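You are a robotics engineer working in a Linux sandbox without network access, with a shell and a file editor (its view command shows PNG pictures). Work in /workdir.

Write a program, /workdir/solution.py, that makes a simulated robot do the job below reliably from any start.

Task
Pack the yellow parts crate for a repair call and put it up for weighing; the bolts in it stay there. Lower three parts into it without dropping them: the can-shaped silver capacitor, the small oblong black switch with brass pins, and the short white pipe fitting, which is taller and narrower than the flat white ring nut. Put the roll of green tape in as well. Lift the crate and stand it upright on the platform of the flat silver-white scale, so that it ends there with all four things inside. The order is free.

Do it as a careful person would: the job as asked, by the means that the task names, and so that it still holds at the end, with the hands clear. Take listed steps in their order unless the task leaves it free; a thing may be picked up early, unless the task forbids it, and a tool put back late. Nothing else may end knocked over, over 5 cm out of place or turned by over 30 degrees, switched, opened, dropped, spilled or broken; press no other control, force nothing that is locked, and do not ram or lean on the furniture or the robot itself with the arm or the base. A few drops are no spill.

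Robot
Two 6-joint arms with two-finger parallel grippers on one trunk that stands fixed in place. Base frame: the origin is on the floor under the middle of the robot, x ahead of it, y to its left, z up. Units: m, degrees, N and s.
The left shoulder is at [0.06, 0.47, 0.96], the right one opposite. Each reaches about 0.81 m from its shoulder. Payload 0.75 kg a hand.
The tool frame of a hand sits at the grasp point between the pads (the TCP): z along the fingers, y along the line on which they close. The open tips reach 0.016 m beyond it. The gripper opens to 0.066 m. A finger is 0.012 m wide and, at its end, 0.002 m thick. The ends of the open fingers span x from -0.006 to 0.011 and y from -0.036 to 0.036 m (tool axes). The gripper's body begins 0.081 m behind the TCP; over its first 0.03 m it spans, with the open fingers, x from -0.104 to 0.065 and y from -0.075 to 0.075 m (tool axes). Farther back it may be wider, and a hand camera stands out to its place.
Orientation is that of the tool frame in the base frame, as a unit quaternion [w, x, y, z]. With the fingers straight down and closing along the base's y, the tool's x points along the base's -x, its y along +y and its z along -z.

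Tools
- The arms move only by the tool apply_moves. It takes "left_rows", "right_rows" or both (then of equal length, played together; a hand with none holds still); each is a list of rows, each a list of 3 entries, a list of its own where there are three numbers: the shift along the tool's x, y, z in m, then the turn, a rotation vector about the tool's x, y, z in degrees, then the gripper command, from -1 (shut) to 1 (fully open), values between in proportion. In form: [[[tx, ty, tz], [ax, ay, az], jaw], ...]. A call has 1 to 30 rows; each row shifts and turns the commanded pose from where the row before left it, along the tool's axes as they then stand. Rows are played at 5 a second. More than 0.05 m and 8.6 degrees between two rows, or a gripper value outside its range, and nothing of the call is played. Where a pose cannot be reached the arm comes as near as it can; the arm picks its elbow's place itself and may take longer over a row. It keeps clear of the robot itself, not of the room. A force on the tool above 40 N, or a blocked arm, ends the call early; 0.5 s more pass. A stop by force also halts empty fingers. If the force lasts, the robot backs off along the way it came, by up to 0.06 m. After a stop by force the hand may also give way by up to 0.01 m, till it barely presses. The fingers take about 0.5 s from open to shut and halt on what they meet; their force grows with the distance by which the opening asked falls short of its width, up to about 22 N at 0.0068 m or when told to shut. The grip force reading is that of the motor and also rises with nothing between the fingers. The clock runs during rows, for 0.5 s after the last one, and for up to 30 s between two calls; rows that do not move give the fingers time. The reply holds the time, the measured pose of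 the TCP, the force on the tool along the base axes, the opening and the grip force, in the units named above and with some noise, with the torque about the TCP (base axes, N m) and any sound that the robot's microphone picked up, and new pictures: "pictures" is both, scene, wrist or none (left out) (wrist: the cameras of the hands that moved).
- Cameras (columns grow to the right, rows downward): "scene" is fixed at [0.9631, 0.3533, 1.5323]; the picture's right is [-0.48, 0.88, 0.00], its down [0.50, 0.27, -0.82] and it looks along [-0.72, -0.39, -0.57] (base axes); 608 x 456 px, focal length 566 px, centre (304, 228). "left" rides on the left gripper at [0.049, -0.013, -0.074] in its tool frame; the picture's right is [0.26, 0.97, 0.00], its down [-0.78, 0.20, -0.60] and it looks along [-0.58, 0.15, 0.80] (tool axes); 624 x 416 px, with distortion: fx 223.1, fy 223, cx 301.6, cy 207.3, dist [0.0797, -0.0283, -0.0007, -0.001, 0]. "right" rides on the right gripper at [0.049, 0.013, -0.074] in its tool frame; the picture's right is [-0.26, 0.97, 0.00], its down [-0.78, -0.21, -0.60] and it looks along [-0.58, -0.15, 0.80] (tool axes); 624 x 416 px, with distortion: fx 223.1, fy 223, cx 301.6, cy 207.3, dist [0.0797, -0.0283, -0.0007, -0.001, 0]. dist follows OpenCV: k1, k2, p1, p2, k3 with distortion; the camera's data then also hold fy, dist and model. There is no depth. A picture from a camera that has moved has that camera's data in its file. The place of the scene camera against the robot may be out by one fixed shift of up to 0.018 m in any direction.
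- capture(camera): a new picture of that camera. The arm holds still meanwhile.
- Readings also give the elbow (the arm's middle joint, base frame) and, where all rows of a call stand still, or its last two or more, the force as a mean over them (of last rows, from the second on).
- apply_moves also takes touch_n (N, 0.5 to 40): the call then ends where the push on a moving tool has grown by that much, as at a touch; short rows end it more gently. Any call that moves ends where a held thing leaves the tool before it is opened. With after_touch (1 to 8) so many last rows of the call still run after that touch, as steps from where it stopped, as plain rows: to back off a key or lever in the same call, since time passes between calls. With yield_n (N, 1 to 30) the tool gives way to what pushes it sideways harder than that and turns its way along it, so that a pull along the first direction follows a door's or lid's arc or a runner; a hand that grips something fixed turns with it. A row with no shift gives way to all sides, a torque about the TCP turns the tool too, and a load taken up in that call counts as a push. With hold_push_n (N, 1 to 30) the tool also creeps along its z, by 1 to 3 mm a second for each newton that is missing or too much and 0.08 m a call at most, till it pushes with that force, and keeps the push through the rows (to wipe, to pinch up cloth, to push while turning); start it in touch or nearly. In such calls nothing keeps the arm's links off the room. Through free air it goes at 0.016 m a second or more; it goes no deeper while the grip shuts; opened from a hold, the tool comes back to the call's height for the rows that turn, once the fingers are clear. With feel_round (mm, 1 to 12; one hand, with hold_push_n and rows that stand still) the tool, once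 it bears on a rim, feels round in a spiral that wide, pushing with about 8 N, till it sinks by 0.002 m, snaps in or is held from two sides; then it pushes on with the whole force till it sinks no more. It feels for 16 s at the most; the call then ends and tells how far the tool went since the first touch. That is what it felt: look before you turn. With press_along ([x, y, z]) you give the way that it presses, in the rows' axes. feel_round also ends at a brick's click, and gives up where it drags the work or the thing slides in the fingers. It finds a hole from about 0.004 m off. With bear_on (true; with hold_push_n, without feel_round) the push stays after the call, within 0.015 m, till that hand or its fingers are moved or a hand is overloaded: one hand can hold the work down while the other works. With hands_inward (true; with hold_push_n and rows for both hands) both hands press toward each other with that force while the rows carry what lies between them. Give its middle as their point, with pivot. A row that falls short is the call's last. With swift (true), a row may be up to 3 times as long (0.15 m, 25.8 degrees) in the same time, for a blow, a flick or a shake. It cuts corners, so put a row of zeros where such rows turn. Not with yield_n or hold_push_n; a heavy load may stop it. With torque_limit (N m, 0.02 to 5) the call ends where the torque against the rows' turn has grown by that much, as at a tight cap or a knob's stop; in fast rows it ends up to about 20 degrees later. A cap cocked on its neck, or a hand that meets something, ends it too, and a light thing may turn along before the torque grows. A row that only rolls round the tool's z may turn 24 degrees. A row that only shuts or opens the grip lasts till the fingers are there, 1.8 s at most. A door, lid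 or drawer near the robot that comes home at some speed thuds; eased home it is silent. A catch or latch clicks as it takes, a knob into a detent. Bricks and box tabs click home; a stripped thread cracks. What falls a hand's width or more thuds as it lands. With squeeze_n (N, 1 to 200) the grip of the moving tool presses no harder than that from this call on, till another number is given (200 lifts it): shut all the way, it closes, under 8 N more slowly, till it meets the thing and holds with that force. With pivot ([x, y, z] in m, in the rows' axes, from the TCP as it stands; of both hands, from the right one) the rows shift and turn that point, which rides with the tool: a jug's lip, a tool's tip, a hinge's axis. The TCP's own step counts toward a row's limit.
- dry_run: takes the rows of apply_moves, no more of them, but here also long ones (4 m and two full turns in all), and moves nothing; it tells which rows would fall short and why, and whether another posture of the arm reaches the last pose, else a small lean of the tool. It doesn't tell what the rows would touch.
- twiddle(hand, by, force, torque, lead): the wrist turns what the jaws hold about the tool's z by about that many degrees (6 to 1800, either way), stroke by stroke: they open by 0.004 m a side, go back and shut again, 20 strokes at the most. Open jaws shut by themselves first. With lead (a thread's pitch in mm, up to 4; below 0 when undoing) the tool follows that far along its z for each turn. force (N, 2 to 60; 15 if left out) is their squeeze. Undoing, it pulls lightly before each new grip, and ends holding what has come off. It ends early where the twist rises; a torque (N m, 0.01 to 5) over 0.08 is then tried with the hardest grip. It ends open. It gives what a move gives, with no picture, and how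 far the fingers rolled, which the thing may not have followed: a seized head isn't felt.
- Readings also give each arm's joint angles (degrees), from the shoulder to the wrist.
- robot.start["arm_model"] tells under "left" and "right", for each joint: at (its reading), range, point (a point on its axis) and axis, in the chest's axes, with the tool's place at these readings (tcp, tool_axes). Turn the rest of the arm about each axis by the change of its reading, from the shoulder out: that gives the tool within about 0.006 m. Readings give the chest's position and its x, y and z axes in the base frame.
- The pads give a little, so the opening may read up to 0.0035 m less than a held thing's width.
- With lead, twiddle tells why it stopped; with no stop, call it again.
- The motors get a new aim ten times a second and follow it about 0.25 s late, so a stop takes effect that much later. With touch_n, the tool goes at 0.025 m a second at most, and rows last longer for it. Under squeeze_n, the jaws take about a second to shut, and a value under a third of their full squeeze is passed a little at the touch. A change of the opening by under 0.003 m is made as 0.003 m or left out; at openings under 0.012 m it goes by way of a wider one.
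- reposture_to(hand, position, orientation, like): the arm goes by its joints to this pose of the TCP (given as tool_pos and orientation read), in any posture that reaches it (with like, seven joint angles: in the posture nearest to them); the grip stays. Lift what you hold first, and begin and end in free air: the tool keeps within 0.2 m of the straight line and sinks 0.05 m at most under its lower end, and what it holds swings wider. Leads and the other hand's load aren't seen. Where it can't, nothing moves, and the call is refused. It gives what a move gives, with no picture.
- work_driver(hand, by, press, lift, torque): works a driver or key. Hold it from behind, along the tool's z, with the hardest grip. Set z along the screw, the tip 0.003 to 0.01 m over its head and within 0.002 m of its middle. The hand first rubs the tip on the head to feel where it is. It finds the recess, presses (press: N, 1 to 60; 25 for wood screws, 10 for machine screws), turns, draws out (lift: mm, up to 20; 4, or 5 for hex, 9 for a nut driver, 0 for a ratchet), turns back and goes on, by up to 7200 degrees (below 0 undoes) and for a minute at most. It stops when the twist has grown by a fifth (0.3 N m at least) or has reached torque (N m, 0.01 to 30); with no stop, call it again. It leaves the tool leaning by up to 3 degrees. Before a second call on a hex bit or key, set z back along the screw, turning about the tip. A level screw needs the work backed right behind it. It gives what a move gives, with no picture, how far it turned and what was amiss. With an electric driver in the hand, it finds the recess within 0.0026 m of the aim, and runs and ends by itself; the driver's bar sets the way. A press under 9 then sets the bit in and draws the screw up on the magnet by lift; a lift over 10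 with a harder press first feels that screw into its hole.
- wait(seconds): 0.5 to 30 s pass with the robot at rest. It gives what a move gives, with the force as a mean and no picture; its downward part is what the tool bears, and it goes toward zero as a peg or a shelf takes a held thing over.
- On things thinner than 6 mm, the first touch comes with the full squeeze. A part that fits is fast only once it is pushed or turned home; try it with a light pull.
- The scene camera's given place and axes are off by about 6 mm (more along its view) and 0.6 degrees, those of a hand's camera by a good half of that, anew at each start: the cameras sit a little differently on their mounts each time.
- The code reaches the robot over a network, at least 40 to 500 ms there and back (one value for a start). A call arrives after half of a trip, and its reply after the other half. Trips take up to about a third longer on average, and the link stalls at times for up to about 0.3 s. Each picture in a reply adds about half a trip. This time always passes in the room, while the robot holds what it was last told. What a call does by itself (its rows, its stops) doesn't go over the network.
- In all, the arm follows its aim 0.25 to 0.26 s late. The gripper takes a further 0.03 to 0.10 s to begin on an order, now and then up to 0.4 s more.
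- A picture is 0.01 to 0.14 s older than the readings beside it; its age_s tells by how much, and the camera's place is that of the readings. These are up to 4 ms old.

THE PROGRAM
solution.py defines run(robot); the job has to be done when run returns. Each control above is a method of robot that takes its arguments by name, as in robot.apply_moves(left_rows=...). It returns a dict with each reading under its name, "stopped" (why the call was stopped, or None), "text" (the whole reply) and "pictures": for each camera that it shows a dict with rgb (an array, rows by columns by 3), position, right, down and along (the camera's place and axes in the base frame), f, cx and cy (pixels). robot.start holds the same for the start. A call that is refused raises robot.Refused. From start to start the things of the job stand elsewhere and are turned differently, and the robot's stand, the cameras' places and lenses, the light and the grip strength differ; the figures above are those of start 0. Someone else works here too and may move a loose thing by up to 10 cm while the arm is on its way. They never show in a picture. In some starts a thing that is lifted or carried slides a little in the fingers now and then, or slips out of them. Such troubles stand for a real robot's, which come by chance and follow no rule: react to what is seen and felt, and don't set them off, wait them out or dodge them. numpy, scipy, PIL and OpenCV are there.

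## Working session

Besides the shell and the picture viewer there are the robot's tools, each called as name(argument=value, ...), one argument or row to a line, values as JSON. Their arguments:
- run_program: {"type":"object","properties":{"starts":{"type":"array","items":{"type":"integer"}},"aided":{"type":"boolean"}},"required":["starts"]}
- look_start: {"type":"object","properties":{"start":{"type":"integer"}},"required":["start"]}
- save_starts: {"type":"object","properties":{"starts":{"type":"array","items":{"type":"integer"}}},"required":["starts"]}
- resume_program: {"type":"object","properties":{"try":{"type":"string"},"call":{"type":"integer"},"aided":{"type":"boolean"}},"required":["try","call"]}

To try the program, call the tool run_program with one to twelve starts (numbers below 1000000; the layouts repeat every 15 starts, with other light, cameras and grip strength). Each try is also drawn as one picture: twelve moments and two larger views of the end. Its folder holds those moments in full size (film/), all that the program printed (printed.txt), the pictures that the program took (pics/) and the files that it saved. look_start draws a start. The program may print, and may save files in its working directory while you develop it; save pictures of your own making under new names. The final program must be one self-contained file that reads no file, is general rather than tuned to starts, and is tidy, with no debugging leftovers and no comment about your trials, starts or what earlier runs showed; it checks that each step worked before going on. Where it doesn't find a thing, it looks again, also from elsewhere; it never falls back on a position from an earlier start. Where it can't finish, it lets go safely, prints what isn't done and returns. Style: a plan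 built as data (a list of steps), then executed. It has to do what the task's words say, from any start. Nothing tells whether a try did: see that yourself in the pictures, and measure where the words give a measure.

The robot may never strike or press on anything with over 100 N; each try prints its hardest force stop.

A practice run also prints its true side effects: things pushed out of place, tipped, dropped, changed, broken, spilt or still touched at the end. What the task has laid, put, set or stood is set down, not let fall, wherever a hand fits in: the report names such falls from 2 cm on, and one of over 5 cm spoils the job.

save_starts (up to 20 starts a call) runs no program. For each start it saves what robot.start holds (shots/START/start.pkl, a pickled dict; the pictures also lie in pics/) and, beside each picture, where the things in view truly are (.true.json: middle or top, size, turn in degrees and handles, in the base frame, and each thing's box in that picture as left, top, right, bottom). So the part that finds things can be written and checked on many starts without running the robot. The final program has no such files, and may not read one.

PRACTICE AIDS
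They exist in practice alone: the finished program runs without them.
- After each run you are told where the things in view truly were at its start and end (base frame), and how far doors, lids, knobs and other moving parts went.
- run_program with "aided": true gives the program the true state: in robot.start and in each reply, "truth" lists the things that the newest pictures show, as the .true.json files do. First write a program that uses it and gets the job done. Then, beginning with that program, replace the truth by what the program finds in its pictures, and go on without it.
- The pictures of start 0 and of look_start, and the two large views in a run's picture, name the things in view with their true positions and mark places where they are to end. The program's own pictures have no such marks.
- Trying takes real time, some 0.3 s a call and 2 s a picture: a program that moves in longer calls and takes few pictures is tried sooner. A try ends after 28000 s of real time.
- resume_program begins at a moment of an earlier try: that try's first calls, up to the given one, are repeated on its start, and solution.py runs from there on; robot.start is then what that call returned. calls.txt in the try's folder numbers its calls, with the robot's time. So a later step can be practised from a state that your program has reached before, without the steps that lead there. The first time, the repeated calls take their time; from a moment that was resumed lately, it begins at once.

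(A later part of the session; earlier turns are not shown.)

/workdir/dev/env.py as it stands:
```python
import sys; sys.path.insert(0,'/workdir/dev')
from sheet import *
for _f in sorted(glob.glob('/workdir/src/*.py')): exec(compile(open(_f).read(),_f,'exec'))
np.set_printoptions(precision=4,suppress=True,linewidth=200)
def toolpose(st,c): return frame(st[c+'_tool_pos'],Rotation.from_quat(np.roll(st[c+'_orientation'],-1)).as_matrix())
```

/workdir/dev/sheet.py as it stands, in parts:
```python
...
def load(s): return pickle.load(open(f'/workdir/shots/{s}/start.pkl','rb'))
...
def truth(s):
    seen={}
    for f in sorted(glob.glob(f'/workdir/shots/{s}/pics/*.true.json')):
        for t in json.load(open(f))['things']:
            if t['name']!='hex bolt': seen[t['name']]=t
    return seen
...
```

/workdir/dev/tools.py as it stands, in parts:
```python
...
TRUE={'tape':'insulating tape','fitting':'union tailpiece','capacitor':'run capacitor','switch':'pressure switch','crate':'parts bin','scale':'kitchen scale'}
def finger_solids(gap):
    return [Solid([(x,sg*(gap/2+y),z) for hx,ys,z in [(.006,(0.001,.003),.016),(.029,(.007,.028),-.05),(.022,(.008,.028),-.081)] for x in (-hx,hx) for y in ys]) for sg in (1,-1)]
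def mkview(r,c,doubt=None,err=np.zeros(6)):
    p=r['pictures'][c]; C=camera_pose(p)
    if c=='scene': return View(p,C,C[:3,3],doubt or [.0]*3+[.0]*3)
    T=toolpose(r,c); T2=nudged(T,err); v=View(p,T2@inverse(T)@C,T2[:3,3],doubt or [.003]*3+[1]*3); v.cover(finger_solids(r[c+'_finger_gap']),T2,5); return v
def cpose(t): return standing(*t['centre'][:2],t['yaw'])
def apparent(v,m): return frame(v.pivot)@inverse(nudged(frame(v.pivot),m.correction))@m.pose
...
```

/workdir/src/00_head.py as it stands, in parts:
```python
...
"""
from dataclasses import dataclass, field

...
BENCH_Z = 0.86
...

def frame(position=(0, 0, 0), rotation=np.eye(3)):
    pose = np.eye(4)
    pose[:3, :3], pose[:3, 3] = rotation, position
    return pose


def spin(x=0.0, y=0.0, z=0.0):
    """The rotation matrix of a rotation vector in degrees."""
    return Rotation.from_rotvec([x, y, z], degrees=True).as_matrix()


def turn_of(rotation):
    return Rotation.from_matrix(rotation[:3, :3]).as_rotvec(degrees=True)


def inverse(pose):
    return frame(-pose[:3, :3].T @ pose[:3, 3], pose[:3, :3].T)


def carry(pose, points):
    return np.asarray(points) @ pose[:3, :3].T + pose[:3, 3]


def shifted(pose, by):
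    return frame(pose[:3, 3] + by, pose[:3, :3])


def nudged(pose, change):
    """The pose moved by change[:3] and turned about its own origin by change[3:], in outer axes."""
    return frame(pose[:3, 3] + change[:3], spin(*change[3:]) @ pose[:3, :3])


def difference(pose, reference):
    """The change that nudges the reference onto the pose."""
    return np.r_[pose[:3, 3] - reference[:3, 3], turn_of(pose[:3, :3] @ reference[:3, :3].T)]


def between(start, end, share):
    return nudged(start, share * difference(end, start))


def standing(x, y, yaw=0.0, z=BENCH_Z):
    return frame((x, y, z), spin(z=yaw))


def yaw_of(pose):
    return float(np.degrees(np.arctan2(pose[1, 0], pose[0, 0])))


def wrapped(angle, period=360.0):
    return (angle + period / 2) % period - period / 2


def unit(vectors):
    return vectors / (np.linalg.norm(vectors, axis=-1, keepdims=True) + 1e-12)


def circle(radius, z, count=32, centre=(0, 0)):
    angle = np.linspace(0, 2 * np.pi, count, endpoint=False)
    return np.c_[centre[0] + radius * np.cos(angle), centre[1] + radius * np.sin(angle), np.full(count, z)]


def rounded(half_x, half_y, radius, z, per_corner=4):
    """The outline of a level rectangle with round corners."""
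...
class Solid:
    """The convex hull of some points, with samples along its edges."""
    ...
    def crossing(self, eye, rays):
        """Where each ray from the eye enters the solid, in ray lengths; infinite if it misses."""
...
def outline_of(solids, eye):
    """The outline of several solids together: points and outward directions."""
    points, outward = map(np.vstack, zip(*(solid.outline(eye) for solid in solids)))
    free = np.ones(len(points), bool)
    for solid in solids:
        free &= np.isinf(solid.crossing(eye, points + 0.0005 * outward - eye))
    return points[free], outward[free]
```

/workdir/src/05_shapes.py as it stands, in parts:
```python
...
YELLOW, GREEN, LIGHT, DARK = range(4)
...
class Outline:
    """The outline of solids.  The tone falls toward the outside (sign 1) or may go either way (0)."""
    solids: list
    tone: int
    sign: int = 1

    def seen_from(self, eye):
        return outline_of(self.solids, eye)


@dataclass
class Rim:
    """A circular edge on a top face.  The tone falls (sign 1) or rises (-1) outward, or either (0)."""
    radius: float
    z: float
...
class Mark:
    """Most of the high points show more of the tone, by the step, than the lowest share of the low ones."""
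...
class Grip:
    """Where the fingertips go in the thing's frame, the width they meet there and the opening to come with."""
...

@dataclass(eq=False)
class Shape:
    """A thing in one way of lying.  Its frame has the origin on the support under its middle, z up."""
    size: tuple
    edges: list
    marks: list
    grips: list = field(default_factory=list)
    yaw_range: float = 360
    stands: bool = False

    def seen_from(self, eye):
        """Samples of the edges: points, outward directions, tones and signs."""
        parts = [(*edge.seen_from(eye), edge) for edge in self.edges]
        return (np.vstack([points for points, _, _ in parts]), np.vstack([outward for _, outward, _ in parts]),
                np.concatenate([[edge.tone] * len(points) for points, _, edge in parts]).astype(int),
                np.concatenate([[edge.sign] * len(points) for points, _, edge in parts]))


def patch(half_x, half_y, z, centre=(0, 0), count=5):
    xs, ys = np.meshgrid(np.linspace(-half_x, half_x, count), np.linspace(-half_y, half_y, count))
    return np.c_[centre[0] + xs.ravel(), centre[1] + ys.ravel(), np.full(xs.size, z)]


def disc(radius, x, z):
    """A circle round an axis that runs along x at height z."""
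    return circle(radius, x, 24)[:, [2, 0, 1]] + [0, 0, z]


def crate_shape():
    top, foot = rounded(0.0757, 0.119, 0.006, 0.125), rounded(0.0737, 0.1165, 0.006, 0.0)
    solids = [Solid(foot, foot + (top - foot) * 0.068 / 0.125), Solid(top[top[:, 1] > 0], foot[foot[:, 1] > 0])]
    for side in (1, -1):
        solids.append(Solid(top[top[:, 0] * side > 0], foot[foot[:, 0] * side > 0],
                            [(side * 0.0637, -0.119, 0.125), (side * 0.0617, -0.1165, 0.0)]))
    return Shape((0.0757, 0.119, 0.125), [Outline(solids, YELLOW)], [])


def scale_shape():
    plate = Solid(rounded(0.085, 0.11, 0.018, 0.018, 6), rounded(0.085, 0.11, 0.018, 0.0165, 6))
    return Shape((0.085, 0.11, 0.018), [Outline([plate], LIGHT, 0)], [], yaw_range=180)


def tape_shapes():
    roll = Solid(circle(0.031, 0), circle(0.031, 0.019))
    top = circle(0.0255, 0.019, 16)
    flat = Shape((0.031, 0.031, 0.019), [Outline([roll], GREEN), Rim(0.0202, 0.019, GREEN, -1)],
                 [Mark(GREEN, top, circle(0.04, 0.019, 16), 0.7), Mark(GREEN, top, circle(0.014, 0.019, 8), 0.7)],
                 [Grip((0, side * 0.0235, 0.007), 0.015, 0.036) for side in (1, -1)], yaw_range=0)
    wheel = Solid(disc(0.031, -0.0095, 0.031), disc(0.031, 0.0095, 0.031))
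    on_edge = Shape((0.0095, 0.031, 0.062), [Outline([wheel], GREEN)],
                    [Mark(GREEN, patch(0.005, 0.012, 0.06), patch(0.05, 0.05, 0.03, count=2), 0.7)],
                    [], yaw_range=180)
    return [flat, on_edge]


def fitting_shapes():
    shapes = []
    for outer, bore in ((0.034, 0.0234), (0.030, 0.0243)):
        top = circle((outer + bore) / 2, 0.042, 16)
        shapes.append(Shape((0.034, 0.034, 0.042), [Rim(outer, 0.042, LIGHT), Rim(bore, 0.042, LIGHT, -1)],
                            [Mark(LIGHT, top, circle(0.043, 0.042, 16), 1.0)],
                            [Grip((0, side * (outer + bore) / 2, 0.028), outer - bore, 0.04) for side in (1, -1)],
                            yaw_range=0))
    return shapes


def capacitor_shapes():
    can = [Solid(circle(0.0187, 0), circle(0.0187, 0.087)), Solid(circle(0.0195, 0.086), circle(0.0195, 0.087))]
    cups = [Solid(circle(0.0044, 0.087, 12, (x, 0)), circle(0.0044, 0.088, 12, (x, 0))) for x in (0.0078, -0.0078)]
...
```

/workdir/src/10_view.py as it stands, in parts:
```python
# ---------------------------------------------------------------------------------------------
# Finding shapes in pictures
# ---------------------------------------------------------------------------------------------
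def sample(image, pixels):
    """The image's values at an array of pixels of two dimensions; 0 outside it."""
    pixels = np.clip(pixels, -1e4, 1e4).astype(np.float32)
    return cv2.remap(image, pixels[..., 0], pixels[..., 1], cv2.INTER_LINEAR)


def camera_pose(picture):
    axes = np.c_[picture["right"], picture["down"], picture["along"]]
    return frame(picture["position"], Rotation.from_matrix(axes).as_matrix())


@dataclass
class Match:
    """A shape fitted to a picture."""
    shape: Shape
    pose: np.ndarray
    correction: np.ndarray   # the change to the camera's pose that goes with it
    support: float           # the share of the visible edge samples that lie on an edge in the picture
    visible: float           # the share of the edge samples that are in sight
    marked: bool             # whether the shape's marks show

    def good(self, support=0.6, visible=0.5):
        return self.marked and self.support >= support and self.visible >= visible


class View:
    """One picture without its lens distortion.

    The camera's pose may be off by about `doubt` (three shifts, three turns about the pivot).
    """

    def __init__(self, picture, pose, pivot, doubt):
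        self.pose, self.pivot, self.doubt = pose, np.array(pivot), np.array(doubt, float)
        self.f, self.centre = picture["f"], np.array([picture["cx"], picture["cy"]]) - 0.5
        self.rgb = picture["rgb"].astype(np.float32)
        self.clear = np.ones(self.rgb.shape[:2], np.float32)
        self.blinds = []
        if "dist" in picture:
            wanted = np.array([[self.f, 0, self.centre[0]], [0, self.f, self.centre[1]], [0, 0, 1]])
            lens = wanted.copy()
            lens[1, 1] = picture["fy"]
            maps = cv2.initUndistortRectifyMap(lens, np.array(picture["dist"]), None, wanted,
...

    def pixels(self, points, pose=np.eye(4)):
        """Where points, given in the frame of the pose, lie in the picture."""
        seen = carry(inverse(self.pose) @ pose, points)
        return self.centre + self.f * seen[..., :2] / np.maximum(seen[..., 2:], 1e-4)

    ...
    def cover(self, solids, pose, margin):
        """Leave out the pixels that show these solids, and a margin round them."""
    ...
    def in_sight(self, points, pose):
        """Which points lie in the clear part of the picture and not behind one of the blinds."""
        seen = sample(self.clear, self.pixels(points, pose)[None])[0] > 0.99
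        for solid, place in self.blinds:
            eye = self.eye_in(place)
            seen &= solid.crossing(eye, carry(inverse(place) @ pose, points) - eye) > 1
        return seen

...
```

```bash
cd /workdir; python3 - <<'E'
p='src/00_head.py'; s=open(p).read()
s=s.replace('''def circle(radius''','''def box(xs, ys, zs):
    return np.array([(x, y, z) for x in xs for y in ys for z in zs])


def circle(radius''')
s=s.replace('''def frame(position=(0, 0, 0), rotation=np.eye(3)):
    pose = np.eye(4)
    pose[:3, :3], pose[:3, 3] = rotation, position
    return pose


def spin(x=0.0, y=0.0, z=0.0):
    """The rotation matrix of a rotation vector in degrees."""
    return Rotation.from_rotvec([x, y, z], degrees=True).as_matrix()
''','''def frame(position=(0, 0, 0), rotation=np.eye(3)):
    """A pose, or a stack of them."""
    pose = np.zeros(np.broadcast_shapes(np.shape(position)[:-1], np.shape(rotation)[:-2]) + (4, 4))
    pose[..., :3, :3], pose[..., :3, 3], pose[..., 3, 3] = rotation, position, 1
    return pose


def spin(x=0.0, y=0.0, z=0.0):
    """The rotation matrix of a rotation vector in degrees, or a stack of them."""
    return Rotation.from_rotvec(np.stack(np.broadcast_arrays(x, y, z), -1), degrees=True).as_matrix()
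''')
s=s.replace('''    return np.asarray(points) @ pose[:3, :3].T + pose[:3, 3]
''','''    """Points given in the frame of a pose, or of each in a stack, in outer axes."""
    if pose.ndim == 3:
        return points @ pose[:, :3, :3].transpose(0, 2, 1) + pose[:, None, :3, 3]
    return np.asarray(points) @ pose[:3, :3].T + pose[:3, 3]
''')
s=s.replace('''    return frame(pose[:3, 3] + by, pose[:3, :3])''','''    return frame(by) @ pose''')
s=s.replace('''    return frame(pose[:3, 3] + change[:3], spin(*change[3:]) @ pose[:3, :3])''','''    return frame(pose[..., :3, 3] + change[..., :3], spin(*change[..., 3:].T) @ pose[..., :3, :3])''')
s=s.replace("from dataclasses import dataclass, field","from dataclasses import dataclass, field, replace")
s+='''

@dataclass
class Block:
    """An upright box with round corners that stands on the origin of its pose."""
    pose: np.ndarray
    size: tuple   # half its x, half its y, its height
    radius: float = 0.0

    def gaps(self, points):
        """How far the points lie beside the block, and how far over or under it; below 0 within."""
        x, y, z = np.moveaxis(carry(inverse(self.pose).astype(points.dtype), points), -1, 0)
        x, y = np.abs(x) - (self.size[0] - self.radius), np.abs(y) - (self.size[1] - self.radius)
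        return corner_distance(x, y) - self.radius, np.abs(z - self.size[2] / 2) - self.size[2] / 2

    def distance(self, points):
        return corner_distance(*self.gaps(points))


def corner_distance(a, b):
    return np.sqrt(np.maximum(a, 0) ** 2 + np.maximum(b, 0) ** 2) + np.minimum(np.maximum(a, b), 0)
'''
open(p,'w').write(s)

p='src/05_shapes.py'; s=open(p).read()
s=s.replace('''    sign: int = 1

    def seen_from(self, eye):
        return outline_of(self.solids, eye)
''','''    sign: int = 1
    hidden_by: tuple = ()

    def seen_from(self, eye):
        points, outward = outline_of(self.solids, eye)
        for solid in self.hidden_by:
            seen = solid.crossing(eye, points - eye) > 1
            points, outward = points[seen], outward[seen]
        return points, outward
''')
a=s.index("@dataclass(eq=False)\nclass Shape"); b=s.index("    def seen_from(self, eye):\n        \"\"\"Samples of the edges")
s=s[:a]+'''@dataclass(eq=False)
class Shape:
    """A thing in one way of lying.  Its frame has the origin on the support under its middle, z up."""
    size: tuple            # half its x, half its y, its height
    radius: float          # of its corners, seen from above
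    edges: list
    marks: list = field(default_factory=list)
    grips: list = field(default_factory=list)
    yaw_range: float = 360
    tippy: bool = False

    def __post_init__(self):
        self.hull = Solid(*(rounded(*self.size[:2], self.radius, z, 5) for z in (0, self.size[2])), spacing=0.012)
        self.round = self.radius == self.size[0] == self.size[1]

    def block(self, pose):
        return Block(pose, self.size, self.radius)

'''+s[b:]
a=s.index("def crate_shape")
s=s[:a]+'''def crate_shape():
    """Its y runs from the low end wall to the high one."""
    top, foot = rounded(0.0757, 0.119, 0.006, 0.125), rounded(0.0737, 0.1165, 0.006, 0.0)
    solids = [Solid(foot, foot + (top - foot) * 0.068 / 0.125), Solid(top[top[:, 1] > 0], foot[foot[:, 1] > 0])]
    for side in (1, -1):
        solids.append(Solid(top[top[:, 0] * side > 0], foot[foot[:, 0] * side > 0],
                            [(side * 0.0637, -0.119, 0.125), (side * 0.0617, -0.1165, 0.0)]))
    return Shape((0.0757, 0.119, 0.125), 0.006, [Outline(solids, YELLOW)])


def scale_shape():
    plate = Solid(rounded(0.085, 0.11, 0.018, 0.018, 6), rounded(0.085, 0.11, 0.018, 0.0165, 6))
    return Shape((0.085, 0.11, 0.018), 0.018, [Outline([plate], LIGHT, 0)], yaw_range=180)


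def tape_shapes():
    roll, top = Solid(circle(0.031, 0), circle(0.031, 0.019)), circle(0.0255, 0.019, 16)
    flat = Shape((0.031, 0.031, 0.019), 0.031, [Outline([roll], GREEN), Rim(0.0202, 0.019, GREEN, -1)],
                 [Mark(GREEN, top, circle(0.04, 0.019, 16), 0.7), Mark(GREEN, top, circle(0.014, 0.019, 8), 0.7)],
                 [Grip((0, side * 0.0235, 0.007), 0.013, 0.036) for side in (1, -1)], yaw_range=0)
    wheel = Solid(disc(0.031, -0.0095, 0.031), disc(0.031, 0.0095, 0.031))
    on_edge = Shape((0.031, 0.0095, 0.062), 0.002, [Outline([wheel], GREEN)],
                    [Mark(GREEN, patch(0.012, 0.005, 0.06), patch(0.05, 0.05, 0.03, count=2), 0.7)],
                    [Grip((0, 0, 0.042), 0.019, 0.05)], yaw_range=180)
    return [flat, on_edge]


def fitting_shapes():
    shapes = []
    for outer, bore in ((0.034, 0.0234), (0.030, 0.0243)):
        top = circle((outer + bore) / 2, 0.042, 16)
        shapes.append(Shape((0.034, 0.034, 0.042), 0.034, [Rim(outer, 0.042, LIGHT), Rim(bore, 0.042, LIGHT, -1)],
                            [Mark(LIGHT, top, circle(0.043, 0.042, 16), 1.0)],
                            [Grip((0, side * (outer + bore) / 2, 0.026), outer - bore, 0.04) for side in (1, -1)],
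                            yaw_range=0))
    tube = [Solid(disc(0.030, -0.021, 0.030), disc(0.030, 0.021, 0.034)),
            Solid(disc(0.034, 0.016, 0.034), disc(0.034, 0.021, 0.034))]
    return shapes + [Shape((0.034, 0.022, 0.068), 0.002, [Outline(tube, LIGHT)],
                           [Mark(LIGHT, patch(0.012, 0.014, 0.06), patch(0.055, 0.045, 0.03, count=2), 0.8)],
                           [Grip((0, 0, 0.045), 0.042, 0.066)])]


def capacitor_shapes():
    can = [Solid(circle(0.0187, 0), circle(0.0187, 0.087)), Solid(circle(0.0195, 0.086), circle(0.0195, 0.087))]
    cups = [Solid(circle(0.0044, 0.087, 12, (x, 0)), circle(0.0044, 0.088, 12, (x, 0))) for x in (0.0078, -0.0078)]
    lid = box((-0.005, 0, 0.005), (-0.011, 0.011), [0.087])
    upright = Shape((0.0195, 0.0195, 0.099), 0.0195,
                    [Outline(can, LIGHT, 0), Rim(0.0156, 0.087, LIGHT), Outline(cups, DARK)],
                    [Mark(DARK, patch(0.0015, 0.0015, 0.088, (x, 0), 3), lid, 1.0) for x in (0.0078, -0.0078)],
                    [Grip((0, 0, 0.066), 0.038, 0.066)], yaw_range=180, tippy=True)
    log = Solid(*(disc(0.019, x, 0.019)[:, [1, 0, 2]] for x in (-0.0435, 0.0435)))
    lying = Shape((0.055, 0.0195, 0.039), 0.002, [Outline([log], LIGHT, 0)],
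                  [Mark(LIGHT, patch(0.035, 0.005, 0.037), patch(0.035, 0.03, 0.019, count=2), 0.4)],
                  [Grip((0, 0, 0.010), 0.038, 0.066)], yaw_range=180)
    return [upright, lying]


def switch_shapes():
    body = Solid(*(rounded(0.032 - inset, 0.013 - inset, max(0.0055 - inset, 0.0008), z) for inset, z in (
        (0.0055, 0), (0.0016, 0.0016), (0, 0.0055), (0, 0.0205), (0.0016, 0.0244), (0.0055, 0.026))))
    pins = [Solid(box((0.0325, 0.043), (y - 0.003, y + 0.003), (0.0125, 0.0135))) for y in (0.006, -0.006)]
    shapes = []
    for side in (-1, 1):
        port = Solid(*(disc(radius, side * y, 0.013) + [0.009, 0, 0]
                       for radius, y in ((0.013, 0.012), (0.013, 0.016), (0.003, 0.0197))))
        shapes.append(Shape((0.043, 0.018, 0.026), 0.008,
                            [Outline([body, port], DARK), Outline(pins, YELLOW, hidden_by=(body,))],
                            grips=[Grip((-0.013, 0, 0.007), 0.026, 0.056)]))
    return shapes


CRATE, SCALE = crate_shape(), scale_shape()
SHAPES = {"tape": tape_shapes(), "fitting": fitting_shapes(),
          "capacitor": capacitor_shapes(), "switch": switch_shapes()}   # the usual way of lying comes first
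CRATE_WALLS = [((0, 0.116, 0), (0.0757, 0.003, 0.125)), ((0, 0.1125, 0.11), (0.0757, 0.0065, 0.015)),
               ((0, -0.117, 0), (0.0757, 0.002, 0.068)),
               *(((side * 0.0735, 0, 0), (0.0025, 0.119, 0.125)) for side in (1, -1)),
               *(((side * 0.0697, -0.117, 0), (0.006, 0.002, 0.125)) for side in (1, -1))]
FLOOR_Z, BOLTS_Z = 0.004, 0.013   # the top of the crate's floor and of the bolts on it
'''
s=s.replace('''def disc(radius, x, z):
    """A circle round an axis that runs along x at height z."""
    return circle(radius, x, 24)[:, [2, 0, 1]] + [0, 0, z]''','''def disc(radius, y, z):
    """A circle round an axis that runs along y at height z."""
    return circle(radius, y, 24)[:, [0, 2, 1]] + [0, 0, z]''')
open(p,'w').write(s)

p='src/10_view.py'; s=open(p).read()
s=s.replace('''    The camera's pose may be off by about `doubt` (three shifts, three turns about the pivot).
    """

    def __init__(self, picture, pose, pivot, doubt):
        self.pose, self.pivot, self.doubt = pose, np.array(pivot), np.array(doubt, float)
''','''    `error` is how far the camera is known to be from its given pose (three shifts, three turns about
    the pivot); it is shared with later pictures of that camera.  `doubt` is how wrong that may still be.
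    """

    def __init__(self, picture, pivot, error, doubt):
        self.given, self.given_pivot = camera_pose(picture), frame(pivot)
        self.error, self.doubt = error, np.array(doubt, float)
        self.correct(np.zeros(6))
''')
s=s.replace('''    def pixels(self, points, pose=np.eye(4)):''','''    def correct(self, change):
        self.error += change
        pivot = nudged(self.given_pivot, self.error)
        self.pose, self.pivot = pivot @ inverse(self.given_pivot) @ self.given, pivot[:3, 3]

    def pixels(self, points, pose=np.eye(4)):''')
open(p,'w').write(s)
E
cat > src/20_arm.py <<'E'


# ---------------------------------------------------------------------------------------------
# The arms
# ---------------------------------------------------------------------------------------------

FULL_GAP = 0.066
TIP = 0.016                             # the fingertips lie this far beyond the TCP
UPPER_ARM, FOREARM, WRIST = 0.3059, 0.3, 0.1997
PLAY = np.array([0.18, 1.05, 0.35])     # by so much waist, shoulder and elbow trail their command either way
SAG = np.array([0.0, -0.6, 0.0])        # and by so much the command has to bear their weight
POINTING_DOWN = np.diag([-1.0, 1.0, -1.0])
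HAND_BODY = [box((-0.02, 0.005), (-0.075, 0.075), (-0.081, -0.105)), box((0.005, 0.03), (-0.075, 0.075), (-0.081, -0.1)),
             box((0.03, 0.067), (-0.028, 0.028), (-0.073, -0.1)), box((-0.04, 0.04), (-0.04, 0.04), (-0.135, -0.23)),
             *([(x, y, z) for x, z in profile for y in (-0.025, 0.025)] for profile in (
                 ((-0.02, -0.098), (-0.04, -0.098), (-0.064, -0.122), (-0.02, -0.135)),
                 ((-0.064, -0.122), (-0.103, -0.102), (-0.114, -0.124), (-0.075, -0.145))))]


class Trouble(Exception):
    """A step did not go as planned."""


def fingers(gap):
    sections = ((0.006, (0.001, 0.003), TIP), (0.029, (0.007, 0.028), -0.05), (0.022, (0.008, 0.028), -0.081))
    return [Solid(*(box((-x, x), side * (gap / 2 + np.array(ys)), [z]) for x, ys, z in sections), spacing=0.011)
            for side in (1, -1)]


def points_of(solids):
    return np.vstack([np.vstack([solid.corners, solid.points]) for solid in solids])


BODY_POINTS = points_of(Solid(corners, spacing=0.011) for corners in HAND_BODY)


def hand_points(gap):
    return np.vstack([points_of(fingers(gap)), BODY_POINTS])


def tool_axes(yaw=0.0, forward=0.0, aside=0.0):
    """Fingers down and closing along y, then tipped toward +y and toward +x, then turned by the yaw."""
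    return spin(z=yaw) @ spin(y=np.negative(forward)) @ spin(x=aside) @ POINTING_DOWN


class Arm:
    """One arm: its readings, how far they are off, and what it holds."""

    def __init__(self, name, start):
        self.name, self.side = name, 1 if name == "left" else -1
        self.shoulder = np.array([0.06, 0.47 * self.side, 0.96])
        self.rest = frame((0.3, 0.42 * self.side, 1.1), tool_axes())
        self.error, self.play = np.zeros(6), np.zeros(3)
        self.opening = FULL_GAP
        self.load = None   # a Match in the tool's frame
        self.note(start)

    def note(self, reply):
        rotation = Rotation.from_quat(np.roll(reply[f"{self.name}_orientation"], -1))
        self.read = frame(reply[f"{self.name}_tool_pos"], rotation.as_matrix())
        self.gap = reply[f"{self.name}_finger_gap"]

    @property
    def pose(self):
        return nudged(self.read, self.error)

    @property
    def jaw(self):
        return 2 * self.opening / FULL_GAP - 1

    def points(self):
        """The hand and what it holds, in the tool's frame."""
        held = [carry(self.load.pose, points_of([self.load.shape.hull]))] if self.load else []
        return np.vstack([hand_points(self.gap), *held])

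    def joints(self, poses):
        """The angles of waist, shoulder and elbow for tool poses as read, and the wrist's distance."""
        x, y, z = np.moveaxis(poses[..., :3, 3] - WRIST * poses[..., :3, 2] - self.shoulder, -1, 0)
        distance = np.sqrt(x ** 2 + y ** 2 + z ** 2)
        bend = np.arccos(np.minimum(distance / (UPPER_ARM + FOREARM), 1))
        return np.degrees([np.arctan2(y, x), np.arctan2(np.hypot(x, y), z) - bend, 2 * bend]), distance

    def overreach(self, poses):
        """How far the poses lie beyond what the arm reaches, in metres; below 0 within."""
        poses = nudged(poses, -self.error)
        (waist, shoulder, elbow), distance = self.joints(poses)
        forearm = spin(z=waist) @ spin(y=shoulder + elbow)
        wrist = np.swapaxes(forearm, -1, -2) @ poses[..., :3, :3]
        pitch = np.degrees(np.arccos(np.clip(wrist[..., 2, 2], -1, 1)))
        roll = np.degrees(np.arctan2(wrist[..., 2, 1], -wrist[..., 2, 0]))
        return np.max([distance - 0.598, 0.24 - distance, (pitch - 122) * 0.002, (12 - pitch) * 0.002,
                       (np.abs(roll) - 160) * 0.002], 0)

    def command_for(self, pose):
        """The command under which the arm, with its joints' friction and sag, comes to read this pose."""
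        (waist, shoulder, _), _ = self.joints(pose)
        axis, lag = spin(z=waist)[:, 1], SAG + self.play
        elbow = self.shoulder + spin(*axis * shoulder)[:, 2] * UPPER_ARM
        for point, turn in ((elbow, axis * lag[2]), (self.shoulder, axis * lag[1]), (self.shoulder, (0, 0, lag[0]))):
            pose = frame(point, spin(*turn)) @ frame(-point) @ pose
        return pose

    def rows(self, poses):
        rows, command, angles = [], self.command_for(self.read), self.joints(self.read)[0]
        for pose in poses:
            pose = nudged(pose, -self.error)
            change = self.joints(pose)[0] - angles
            moving = np.abs(change) > 0.05
            angles, self.play = angles + change * moving, np.where(moving, PLAY * np.sign(change), self.play)
            step = inverse(command) @ self.command_for(pose)
            shift, turn = step[:3, 3], turn_of(step)
            shift, turn = (part * min(1, most / (np.linalg.norm(part) + 1e-9)) for part, most in ((shift, 0.049), (turn, 8.5)))
            command = command @ frame(shift, spin(*turn))
            rows.append([shift.tolist(), turn.tolist(), self.jaw])
        return rows


class Body:
    """The robot's two arms and its cameras."""

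    def __init__(self, robot):
        self.robot = robot
        self.arms = [Arm(name, robot.start) for name in ("left", "right")]
        self.scene_error = np.zeros(6)

    def play(self, rows):
        reply = self.robot.apply_moves(**{f"{arm.name}_rows": rows[arm] for arm in rows}, pictures="none")
        for arm in self.arms:
            arm.note(reply)
        if reply["stopped"]:
            for arm in rows:
                arm.play = np.zeros(3)
            raise Trouble(reply["stopped"])

    def follow(self, paths, stride=0.028):
        """Take each arm through its poses, all in step, by at most a stride in a row."""
        fine = {arm: [arm.pose] for arm in paths}
        for goals in zip(*paths.values()):
            legs = [difference(goal, fine[arm][-1]) for arm, goal in zip(paths, goals)]
            count = int(np.ceil(max(max(np.linalg.norm(leg[:3]) / stride, np.linalg.norm(leg[3:]) / 5.5, 0.5)
                                    for leg in legs)))
            for arm, leg in zip(paths, legs):
                fine[arm] += [nudged(fine[arm][-1], leg * k / count) for k in range(1, count + 1)]
        for first in range(1, max(map(len, fine.values())), 30):
            self.play({arm: arm.rows(fine[arm][first:first + 30]) for arm in paths})

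    def settle(self, goals, tolerance=0.002):
        """Make up what the soft joints left undone."""
        for _ in range(3):
            misses = {arm: np.linalg.norm(difference(goal, arm.pose)[:3]) for arm, goal in goals.items()}
            if max(misses.values()) > tolerance:
                self.follow({arm: [goal] for arm, goal in goals.items() if misses[arm] > tolerance}, 0.01)
        if max(misses.values()) > 0.012:
            raise Trouble("the hand does not get where it should")

    def grip(self, arms, opening):
        for arm in arms:
            arm.opening = opening
        self.play({arm: [[[0, 0, 0], [0, 0, 0], arm.jaw]] for arm in arms})

    def look(self, arm, doubt=(0.003, 0.003, 0.003, 0.7, 0.7, 0.7)):
        view = View(self.robot.capture(camera=arm.name)["pictures"][arm.name], arm.read[:3, 3], arm.error, doubt)
        view.cover(fingers(arm.gap), arm.pose, 5)
        return view

    def overlook(self, doubt=(0.0,) * 6):
        picture = self.robot.capture(camera="scene")["pictures"]["scene"]
        return View(picture, picture["position"], self.scene_error, doubt)
E
cat > src/30_plan.py <<'E'


# ---------------------------------------------------------------------------------------------
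# Choosing grasps, places and ways.  A cost of 1 weighs like a fall of one millimetre.
# ---------------------------------------------------------------------------------------------

SAFE_Z = BENCH_Z + 0.165   # above this nothing is in the way
STAND_OFF = 0.055          # a grasp is aimed from this far back
HOPELESS = 90


def lack(room, wanted):
    """The cost of having less room than wanted; it grows steeply where none is left."""
    return 15 * np.maximum(1 - room / wanted, 0) ** 2 + HOPELESS * np.clip(1 - room / (0.25 * wanted), 0, None)


def room_of(poses, points, blocks):
    """The least distance from the points to the blocks, for each pose."""
    cloud = carry(poses, points).astype(np.float32)
    return np.min([block.distance(cloud).min(1) for block in blocks], 0)


def strain(arm, poses):
    return lack(0.006 - arm.overreach(poses), 0.024)


def minimise(cost, samples, spread, rounds, brood=12):
    """A random search that scatters new samples ever closer round the best ones.  Gives the best and its cost."""
    random, costs = np.random.default_rng(0), cost(samples)
    for k in range(rounds):
        best = np.argsort(costs)[:8]
        fresh = np.repeat(samples[best], brood, 0)
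        fresh += random.normal(size=fresh.shape) * spread * 0.75 ** k
        samples, costs = np.vstack([samples[best], fresh]), np.r_[costs[best], cost(fresh)]
    return samples[costs.argmin()], costs.min()


def way_out(arm, pose, points, blocks):
    """Poses that lead up from the pose to the safe height, within reach and clear of the blocks."""
    path, scale = [], np.array([0.004, 0.004, 0.003, 3.5, 3.5, 3.0])
    while carry(pose, points)[:, 2].min() < SAFE_Z and len(path) < 30:
        def cost(swerves):
            poses = nudged(pose, swerves + [0, 0, 0.012, 0, 0, 0])
            return (lack(room_of(poses, points, blocks), 0.016) + strain(arm, poses)
                    + 0.4 * np.sum((swerves / scale) ** 2, 1))

        swerve = np.zeros((1, 6))
        swerve = minimise(cost, swerve, scale * [1, 1, 0, 1, 1, 1], 4 if cost(swerve) > 0.3 else 0, brood=8)[0]
        pose = nudged(pose, swerve + [0, 0, 0.012, 0, 0, 0])
        path.append(pose)
    return path


def way_across(arm, start, goal, points):
    """Poses from start to goal that keep to the safe height and lean as far as the reach needs."""
    leg = difference(goal, start)
    count = int(max(np.linalg.norm(leg[:3]) / 0.027, np.linalg.norm(leg[3:]) / 5.3)) + 1
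    path = []
    for k in range(1, count):
        pose = between(start, goal, k / count)
        outward = unit(pose[:3, 3] - arm.shoulder)
        turns = np.arange(0, 40.0)[:, None] * np.r_[0, 0, 0, unit(np.cross(pose[:3, 2], outward))]
        poses = nudged(pose, turns)
        poses[:, 2, 3] += np.maximum(SAFE_Z - carry(poses, points)[..., 2].min(1), 0)
        path.append(poses[np.argmin(np.maximum(arm.overreach(poses), -0.003))])
    return path + [goal]


def vantage(arm, point):
    """A pose at the safe height, as upright as the reach allows, whose fingers point at the point."""
    forward, aside = box(np.arange(0, 56, 5.0), np.arange(-40, 41, 5.0), [0])[:, :2].T
    axes = tool_axes(0, forward, aside)
    poses = frame(point + axes[..., 2] * (SAFE_Z + 0.025 - point[2]) / axes[:, 2:, 2], axes)
    return poses[np.argmin(20 * strain(arm, poses) + 2 * forward + np.abs(aside))]


def grasp_for(arm, thing, grip, forward, blocks):
    """The best tool pose for this grip and forward lean, and its cost."""
    yaws = np.arange(-180, 180, 10.0) if thing.shape.round else np.array([0, 180.0])
    yaw, aside = box(yaws, np.arange(-16, 17, 4.0) * (not thing.shape.tippy), [0])[:, :2].T
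    tips = frame(grip.tips, tool_axes(0 if thing.shape.round else yaw, forward, aside))
    poses = thing.pose @ frame(rotation=spin(z=yaw * thing.shape.round)) @ tips @ frame((0, 0, -TIP))
    points, cost = hand_points(grip.opening), 0.6 * np.abs(aside) + 0.02 * np.abs(wrapped(yaw + yaw_of(thing.pose)))
    for back in (0, STAND_OFF / 2, STAND_OFF):
        there = poses @ frame((0, 0, -back))
        cost += (strain(arm, there) + lack(room_of(there, points, blocks), 0.02)) / 2
    cost += lack(carry(poses, points)[..., 2].min(1) - BENCH_Z + 0.001, 0.005)
    return poses[cost.argmin()], cost.min()


class Packing:
    """The inside of the crate as a place to put things."""

    CELL = 0.002
    CELLS = box(np.arange(-0.07, 0.071, CELL), np.arange(-0.114, 0.115, CELL), [FLOOR_Z]).reshape(71, 115, 3)

    def __init__(self):
        self.pose = None
        self.things = {}   # Matches in the crate's frame
        self.bare = np.zeros(self.CELLS.shape[:2], bool)

    def walls(self):
        return [Block(self.pose @ frame(foot), size) for foot, size in CRATE_WALLS]

    def contents(self):
        return [thing.shape.block(self.pose @ thing.pose) for thing in self.things.values()]

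    def note_floor(self, view):
        """Remember where the picture shows bare floor between the bolts."""
        seen = view.in_sight(self.CELLS.reshape(-1, 3), self.pose).reshape(self.bare.shape)
        if seen.mean() > 0.1:
            yellow = sample(view.tones, view.pixels(self.CELLS, self.pose))[..., YELLOW]
            self.bare |= seen & (yellow > 0.72 * cv2.dilate(yellow * seen, np.ones((9, 9), np.uint8)))

    def bare_radius(self, places):
        radius = cv2.distanceTransform(np.pad(self.bare, 1).astype(np.uint8), cv2.DIST_L2, 5) * self.CELL
        return sample(radius, ((places - self.CELLS[0, 0, :2]) / self.CELL + 1)[None, :, ::-1])[0]

    def place_for(self, arm, load, opening, wanted):
        """The best tool pose in which to let go of the load, near the wanted place if it can be, and its cost."""
        shape, walls, contents = load.shape, self.walls(), self.contents()
        hand, hull = hand_points(opening), points_of([shape.hull])
        square = wrapped(yaw_of(self.pose), 180) - yaw_of(inverse(load.pose) @ frame(rotation=POINTING_DOWN))

        def judged(samples):
            x, y, lift, tilt_x, tilt_y, yaw = samples.T
            poses = frame(carry(self.pose, np.c_[x, y, 0 * x]), spin(tilt_x, tilt_y) @ spin(z=square + yaw))
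            bare = self.bare_radius(samples[:, :2])
            floor = self.pose[2, 3] + np.where(shape.tippy & (bare > shape.radius - 0.001), FLOOR_Z, BOLTS_Z)
            cloud = carry(poses, hull)
            rise, rest = floor - cloud[..., 2].min(1), floor
            middles = carry(poses, np.array([[0, 0, shape.size[2] / 2]]))[:, 0]
            for block in contents:
                top = block.pose[2, 3] + block.size[2]
                rise = np.maximum(rise, np.where(block.gaps(cloud)[0] < 0.004, top - cloud[..., 2], 0).max(1))
                rest = np.where(block.gaps(middles)[0] < -0.01, np.maximum(rest, top), rest)
            rise += np.abs(lift)
            poses[:, 2, 3] += rise
            tools = poses @ inverse(load.pose)
            fall = middles[:, 2] + rise - rest - shape.size[2] / 2
            cost = (1000 * np.maximum(fall, 0) + 3000 * np.maximum(fall - 0.012, 0) + 500 * (rest - floor)
                    + 100 * np.linalg.norm(samples[:, :2] - wanted, axis=1) + 0.1 * np.hypot(tilt_x, tilt_y)
                    + HOPELESS * ((np.abs(x) > 0.07) | (np.abs(y) > 0.11))
                    + lack(room_of(poses, hull, walls), 0.008) + lack(room_of(tools, hand, walls + contents), 0.013)
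                    + lack(carry(tools, hand)[..., 2].min(1) - floor + 0.003, 0.005)
                    + strain(arm, tools) + strain(arm, shifted(tools, (0, 0, 0.03))) / 2)
            if shape.tippy:
                cost += 2 * np.hypot(tilt_x, tilt_y) + 1500 * np.clip(shape.radius + 0.005 - bare, 0, 0.012)
            return tools, cost

        limits = np.array([0.045, 0.09, 0.015, 0, 0, 100] if shape.tippy else [0.04, 0.085, 0.02, 30, 15, 100])
        samples = np.random.default_rng(1).uniform(-1, 1, (900, 6)) * limits
        samples[:600, 5] /= 5
        best, cost = minimise(lambda batch: judged(batch)[1], samples, np.array([0.008, 0.012, 0.004, 4, 4, 8]), 8)
        return judged(best[None])[0][0], cost
E
cd dev; python3 - <<'E'
p='tools.py'; s=open(p).read()
a=s.index("def finger_solids"); b=s.index("def cpose")
s=s[:a]+'''def mkview(r,c,doubt=None,err=None):
    p=r['pictures'][c]; err=np.zeros(6) if err is None else err
    if c=='scene': return View(p,p['position'],err,doubt or [.0]*6)
    T=toolpose(r,c); v=View(p,T[:3,3],err,doubt or [.003]*3+[1]*3); v.cover(fingers(r[c+'_finger_gap']),nudged(T,err),5); return v
'''+s[b:]
open(p,'w').write(s)
E
cat > p1.py <<'E'
from tools import *
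WANT={'switch':(0.02,0.02),'tape':(0.03,-0.04),'capacitor':(0.03,0.085),'fitting':(-0.03,-0.075)}
BOLTS=[(-.03,.063),(-.029,.023),(-.024,-.026),(-.027,-.066),(.025,.065),(.027,.016),(.022,-.023),(.031,-.072)]
def M(shape,pose): return Match(shape,pose,np.zeros(6),1,1,True)
for s in map(int,sys.argv[1].split(',')):
    st=load(s); tr=truth(s); arms=[Arm(n,st) for n in ('left','right')]
    pk=Packing(); pk.pose=cpose(tr['parts bin']); pk.bare[:]=True
    for b in BOLTS: pk.bare&=~((abs(pk.CELLS[...,0]-b[0])<.015)&(abs(pk.CELLS[...,1]-b[1])<.0055))
    loose={n:M(SHAPES[n][0],cpose(tr[TRUE[n]])) for n in WANT}; sg=np.sign(pk.pose[0,0])
    print('layout',s,pk.pose[:2,3],round(yaw_of(pk.pose)))
    for n in WANT:
        t0=time.time(); th=loose.pop(n); blocks=pk.walls()+pk.contents()+[t.shape.block(t.pose) for t in loose.values()]+[SCALE.block(cpose(tr['kitchen scale']))]
        opts=[]
        for arm in arms:
            for grip in th.shape.grips:
                for fw in (0,10,20,32,45):
                    g,c=grasp_for(arm,th,grip,fw,blocks)
                    if c<HOPELESS:
                        ld=M(th.shape,inverse(g)@th.pose); P,c2=pk.place_for(arm,ld,grip.width+.016,sg*np.array(WANT[n]))
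                        opts.append((c+c2,c,c2,arm,grip,fw,g,ld,P))
        if not opts: print('  ',n,'NO GRASP'); continue
        _,c,c2,arm,grip,fw,g,ld,P=min(opts,key=lambda o:o[0]); t1=time.time()
        arm.load=ld; arm.gap=grip.width+.016; pts=arm.points(); hp=hand_points(arm.gap)
        way=np.array([P]+way_out(arm,P,pts,pk.walls()+pk.contents())); arm.load=None
        rel=inverse(pk.pose)@P@ld.pose; L=frame(rotation=spin(z=0 if sg>0 else 180))@inverse(pk.pose)
        eul=Rotation.from_matrix((L@P)[:3,:3]@POINTING_DOWN).as_euler('ZYX',degrees=True)*[1,-1,1]
        print(f'   {n:9s} {arm.name:5s} fw{fw:2d} cg {c:4.1f} cp {c2:4.1f} at',(1000*(L@P@ld.pose)[:3,3]).round(),'tool',eul.round(),'tilt',round(np.degrees(np.arccos(min(1,rel[2,2])))),
          'room %.1f way %.1f over %.1f n %d'%(1000*room_of(way[:1],hp,pk.walls()+pk.contents())[0],1000*room_of(way,hp,pk.walls()+pk.contents()).min(),1000*arm.overreach(way).max(),len(way)),'t %.1f %.1f'%(t1-t0,time.time()-t1),len(opts))
        mid=carry(rel,[0,0,th.shape.size[2]/2]); z=FLOOR_Z if th.shape.tippy else max([BOLTS_Z]+[t.pose[2,3]+t.shape.size[2] for t in pk.things.values() if np.hypot(*(t.pose[:2,3]-mid[:2]))<.025])
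        pk.things[n]=M(th.shape,standing(mid[0],mid[1],yaw_of(rel),z))
E
python3 p1.py 0,5,9
```

```text
layout 0 [0.37 0.  ] 0
   switch    left  fw10 cg  1.6 cp  0.6 at [16. 18. 13.] tool [-0. 10.  0.] tilt 0 room 13.3 way 13.3 over -15.8 n 15 t 0.7 0.1 5
   tape      right fw10 cg  0.0 cp  0.4 at [ 31. -40.  13.] tool [-2. 10.  0.] tilt 0 room 13.2 way 13.2 over -17.5 n 14 t 3.0 0.1 10
   capacitor left  fw10 cg  1.5 cp 16.1 at [-5. 86.  5.] tool [91. 12. -1.] tilt 2 room 8.2 way 8.2 over -16.8 n 15 t 1.6 0.2 5
   fitting   right fw20 cg  0.1 cp 14.7 at [ 11. -46.  32.] tool [109.  20.  -1.] tilt 1 room 12.8 way 12.8 over -46.2 n 13 t 3.1 0.0 10
layout 5 [ 0.37 -0.1 ] 0
   switch    left  fw 0 cg  0.2 cp 23.0 at [24. 56. 25.] tool [ 85. -14.  -7.] tilt 16 room 5.5 way 5.5 over -14.8 n 15 t 0.6 0.2 4
   tape      right fw10 cg  0.0 cp  0.8 at [ 29. -47.  13.] tool [-2. 10. -0.] tilt 0 room 13.5 way 13.5 over -46.5 n 14 t 2.7 0.0 10
   capacitor left  fw32 cg  0.6 cp 28.0 at [14. 42. 39.] tool [-76.  32.   0.] tilt 0 room 12.3 way 12.3 over -16.1 n 12 t 1.5 0.1 5
   fitting   right fw 0 cg  0.0 cp 10.8 at [-30.  -9.  16.] tool [11. -5.  1.] tilt 5 room 10.0 way 10.0 over -53.2 n 14 t 3.2 0.1 10
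layout 9 [ 0.355 -0.02 ] -168
   switch    left  fw 0 cg  0.1 cp  1.2 at [20. 16. 13.] tool [ 1. -0. -0.] tilt 0 room 10.5 way 10.5 over -14.9 n 14 t 0.6 0.2 4
   tape      right fw 0 cg  0.0 cp  7.1 at [ 29. -42.  19.] tool [ -4.   1. -11.] tilt 11 room 11.5 way 11.5 over -16.3 n 14 t 2.8 0.2 10
   capacitor left  fw10 cg  0.0 cp 11.2 at [34. 88. 14.] tool [ 2. 10. -0.] tilt 0 room 10.9 way 10.9 over -17.4 n 14 t 1.5 0.1 5
   fitting   right fw 0 cg  0.1 cp 14.5 at [ 12. -49.  32.] tool [-6.  0.  0.] tilt 0 room 19.2 way 19.2 over -15.8 n 13 t 3.4 0.2 10
```

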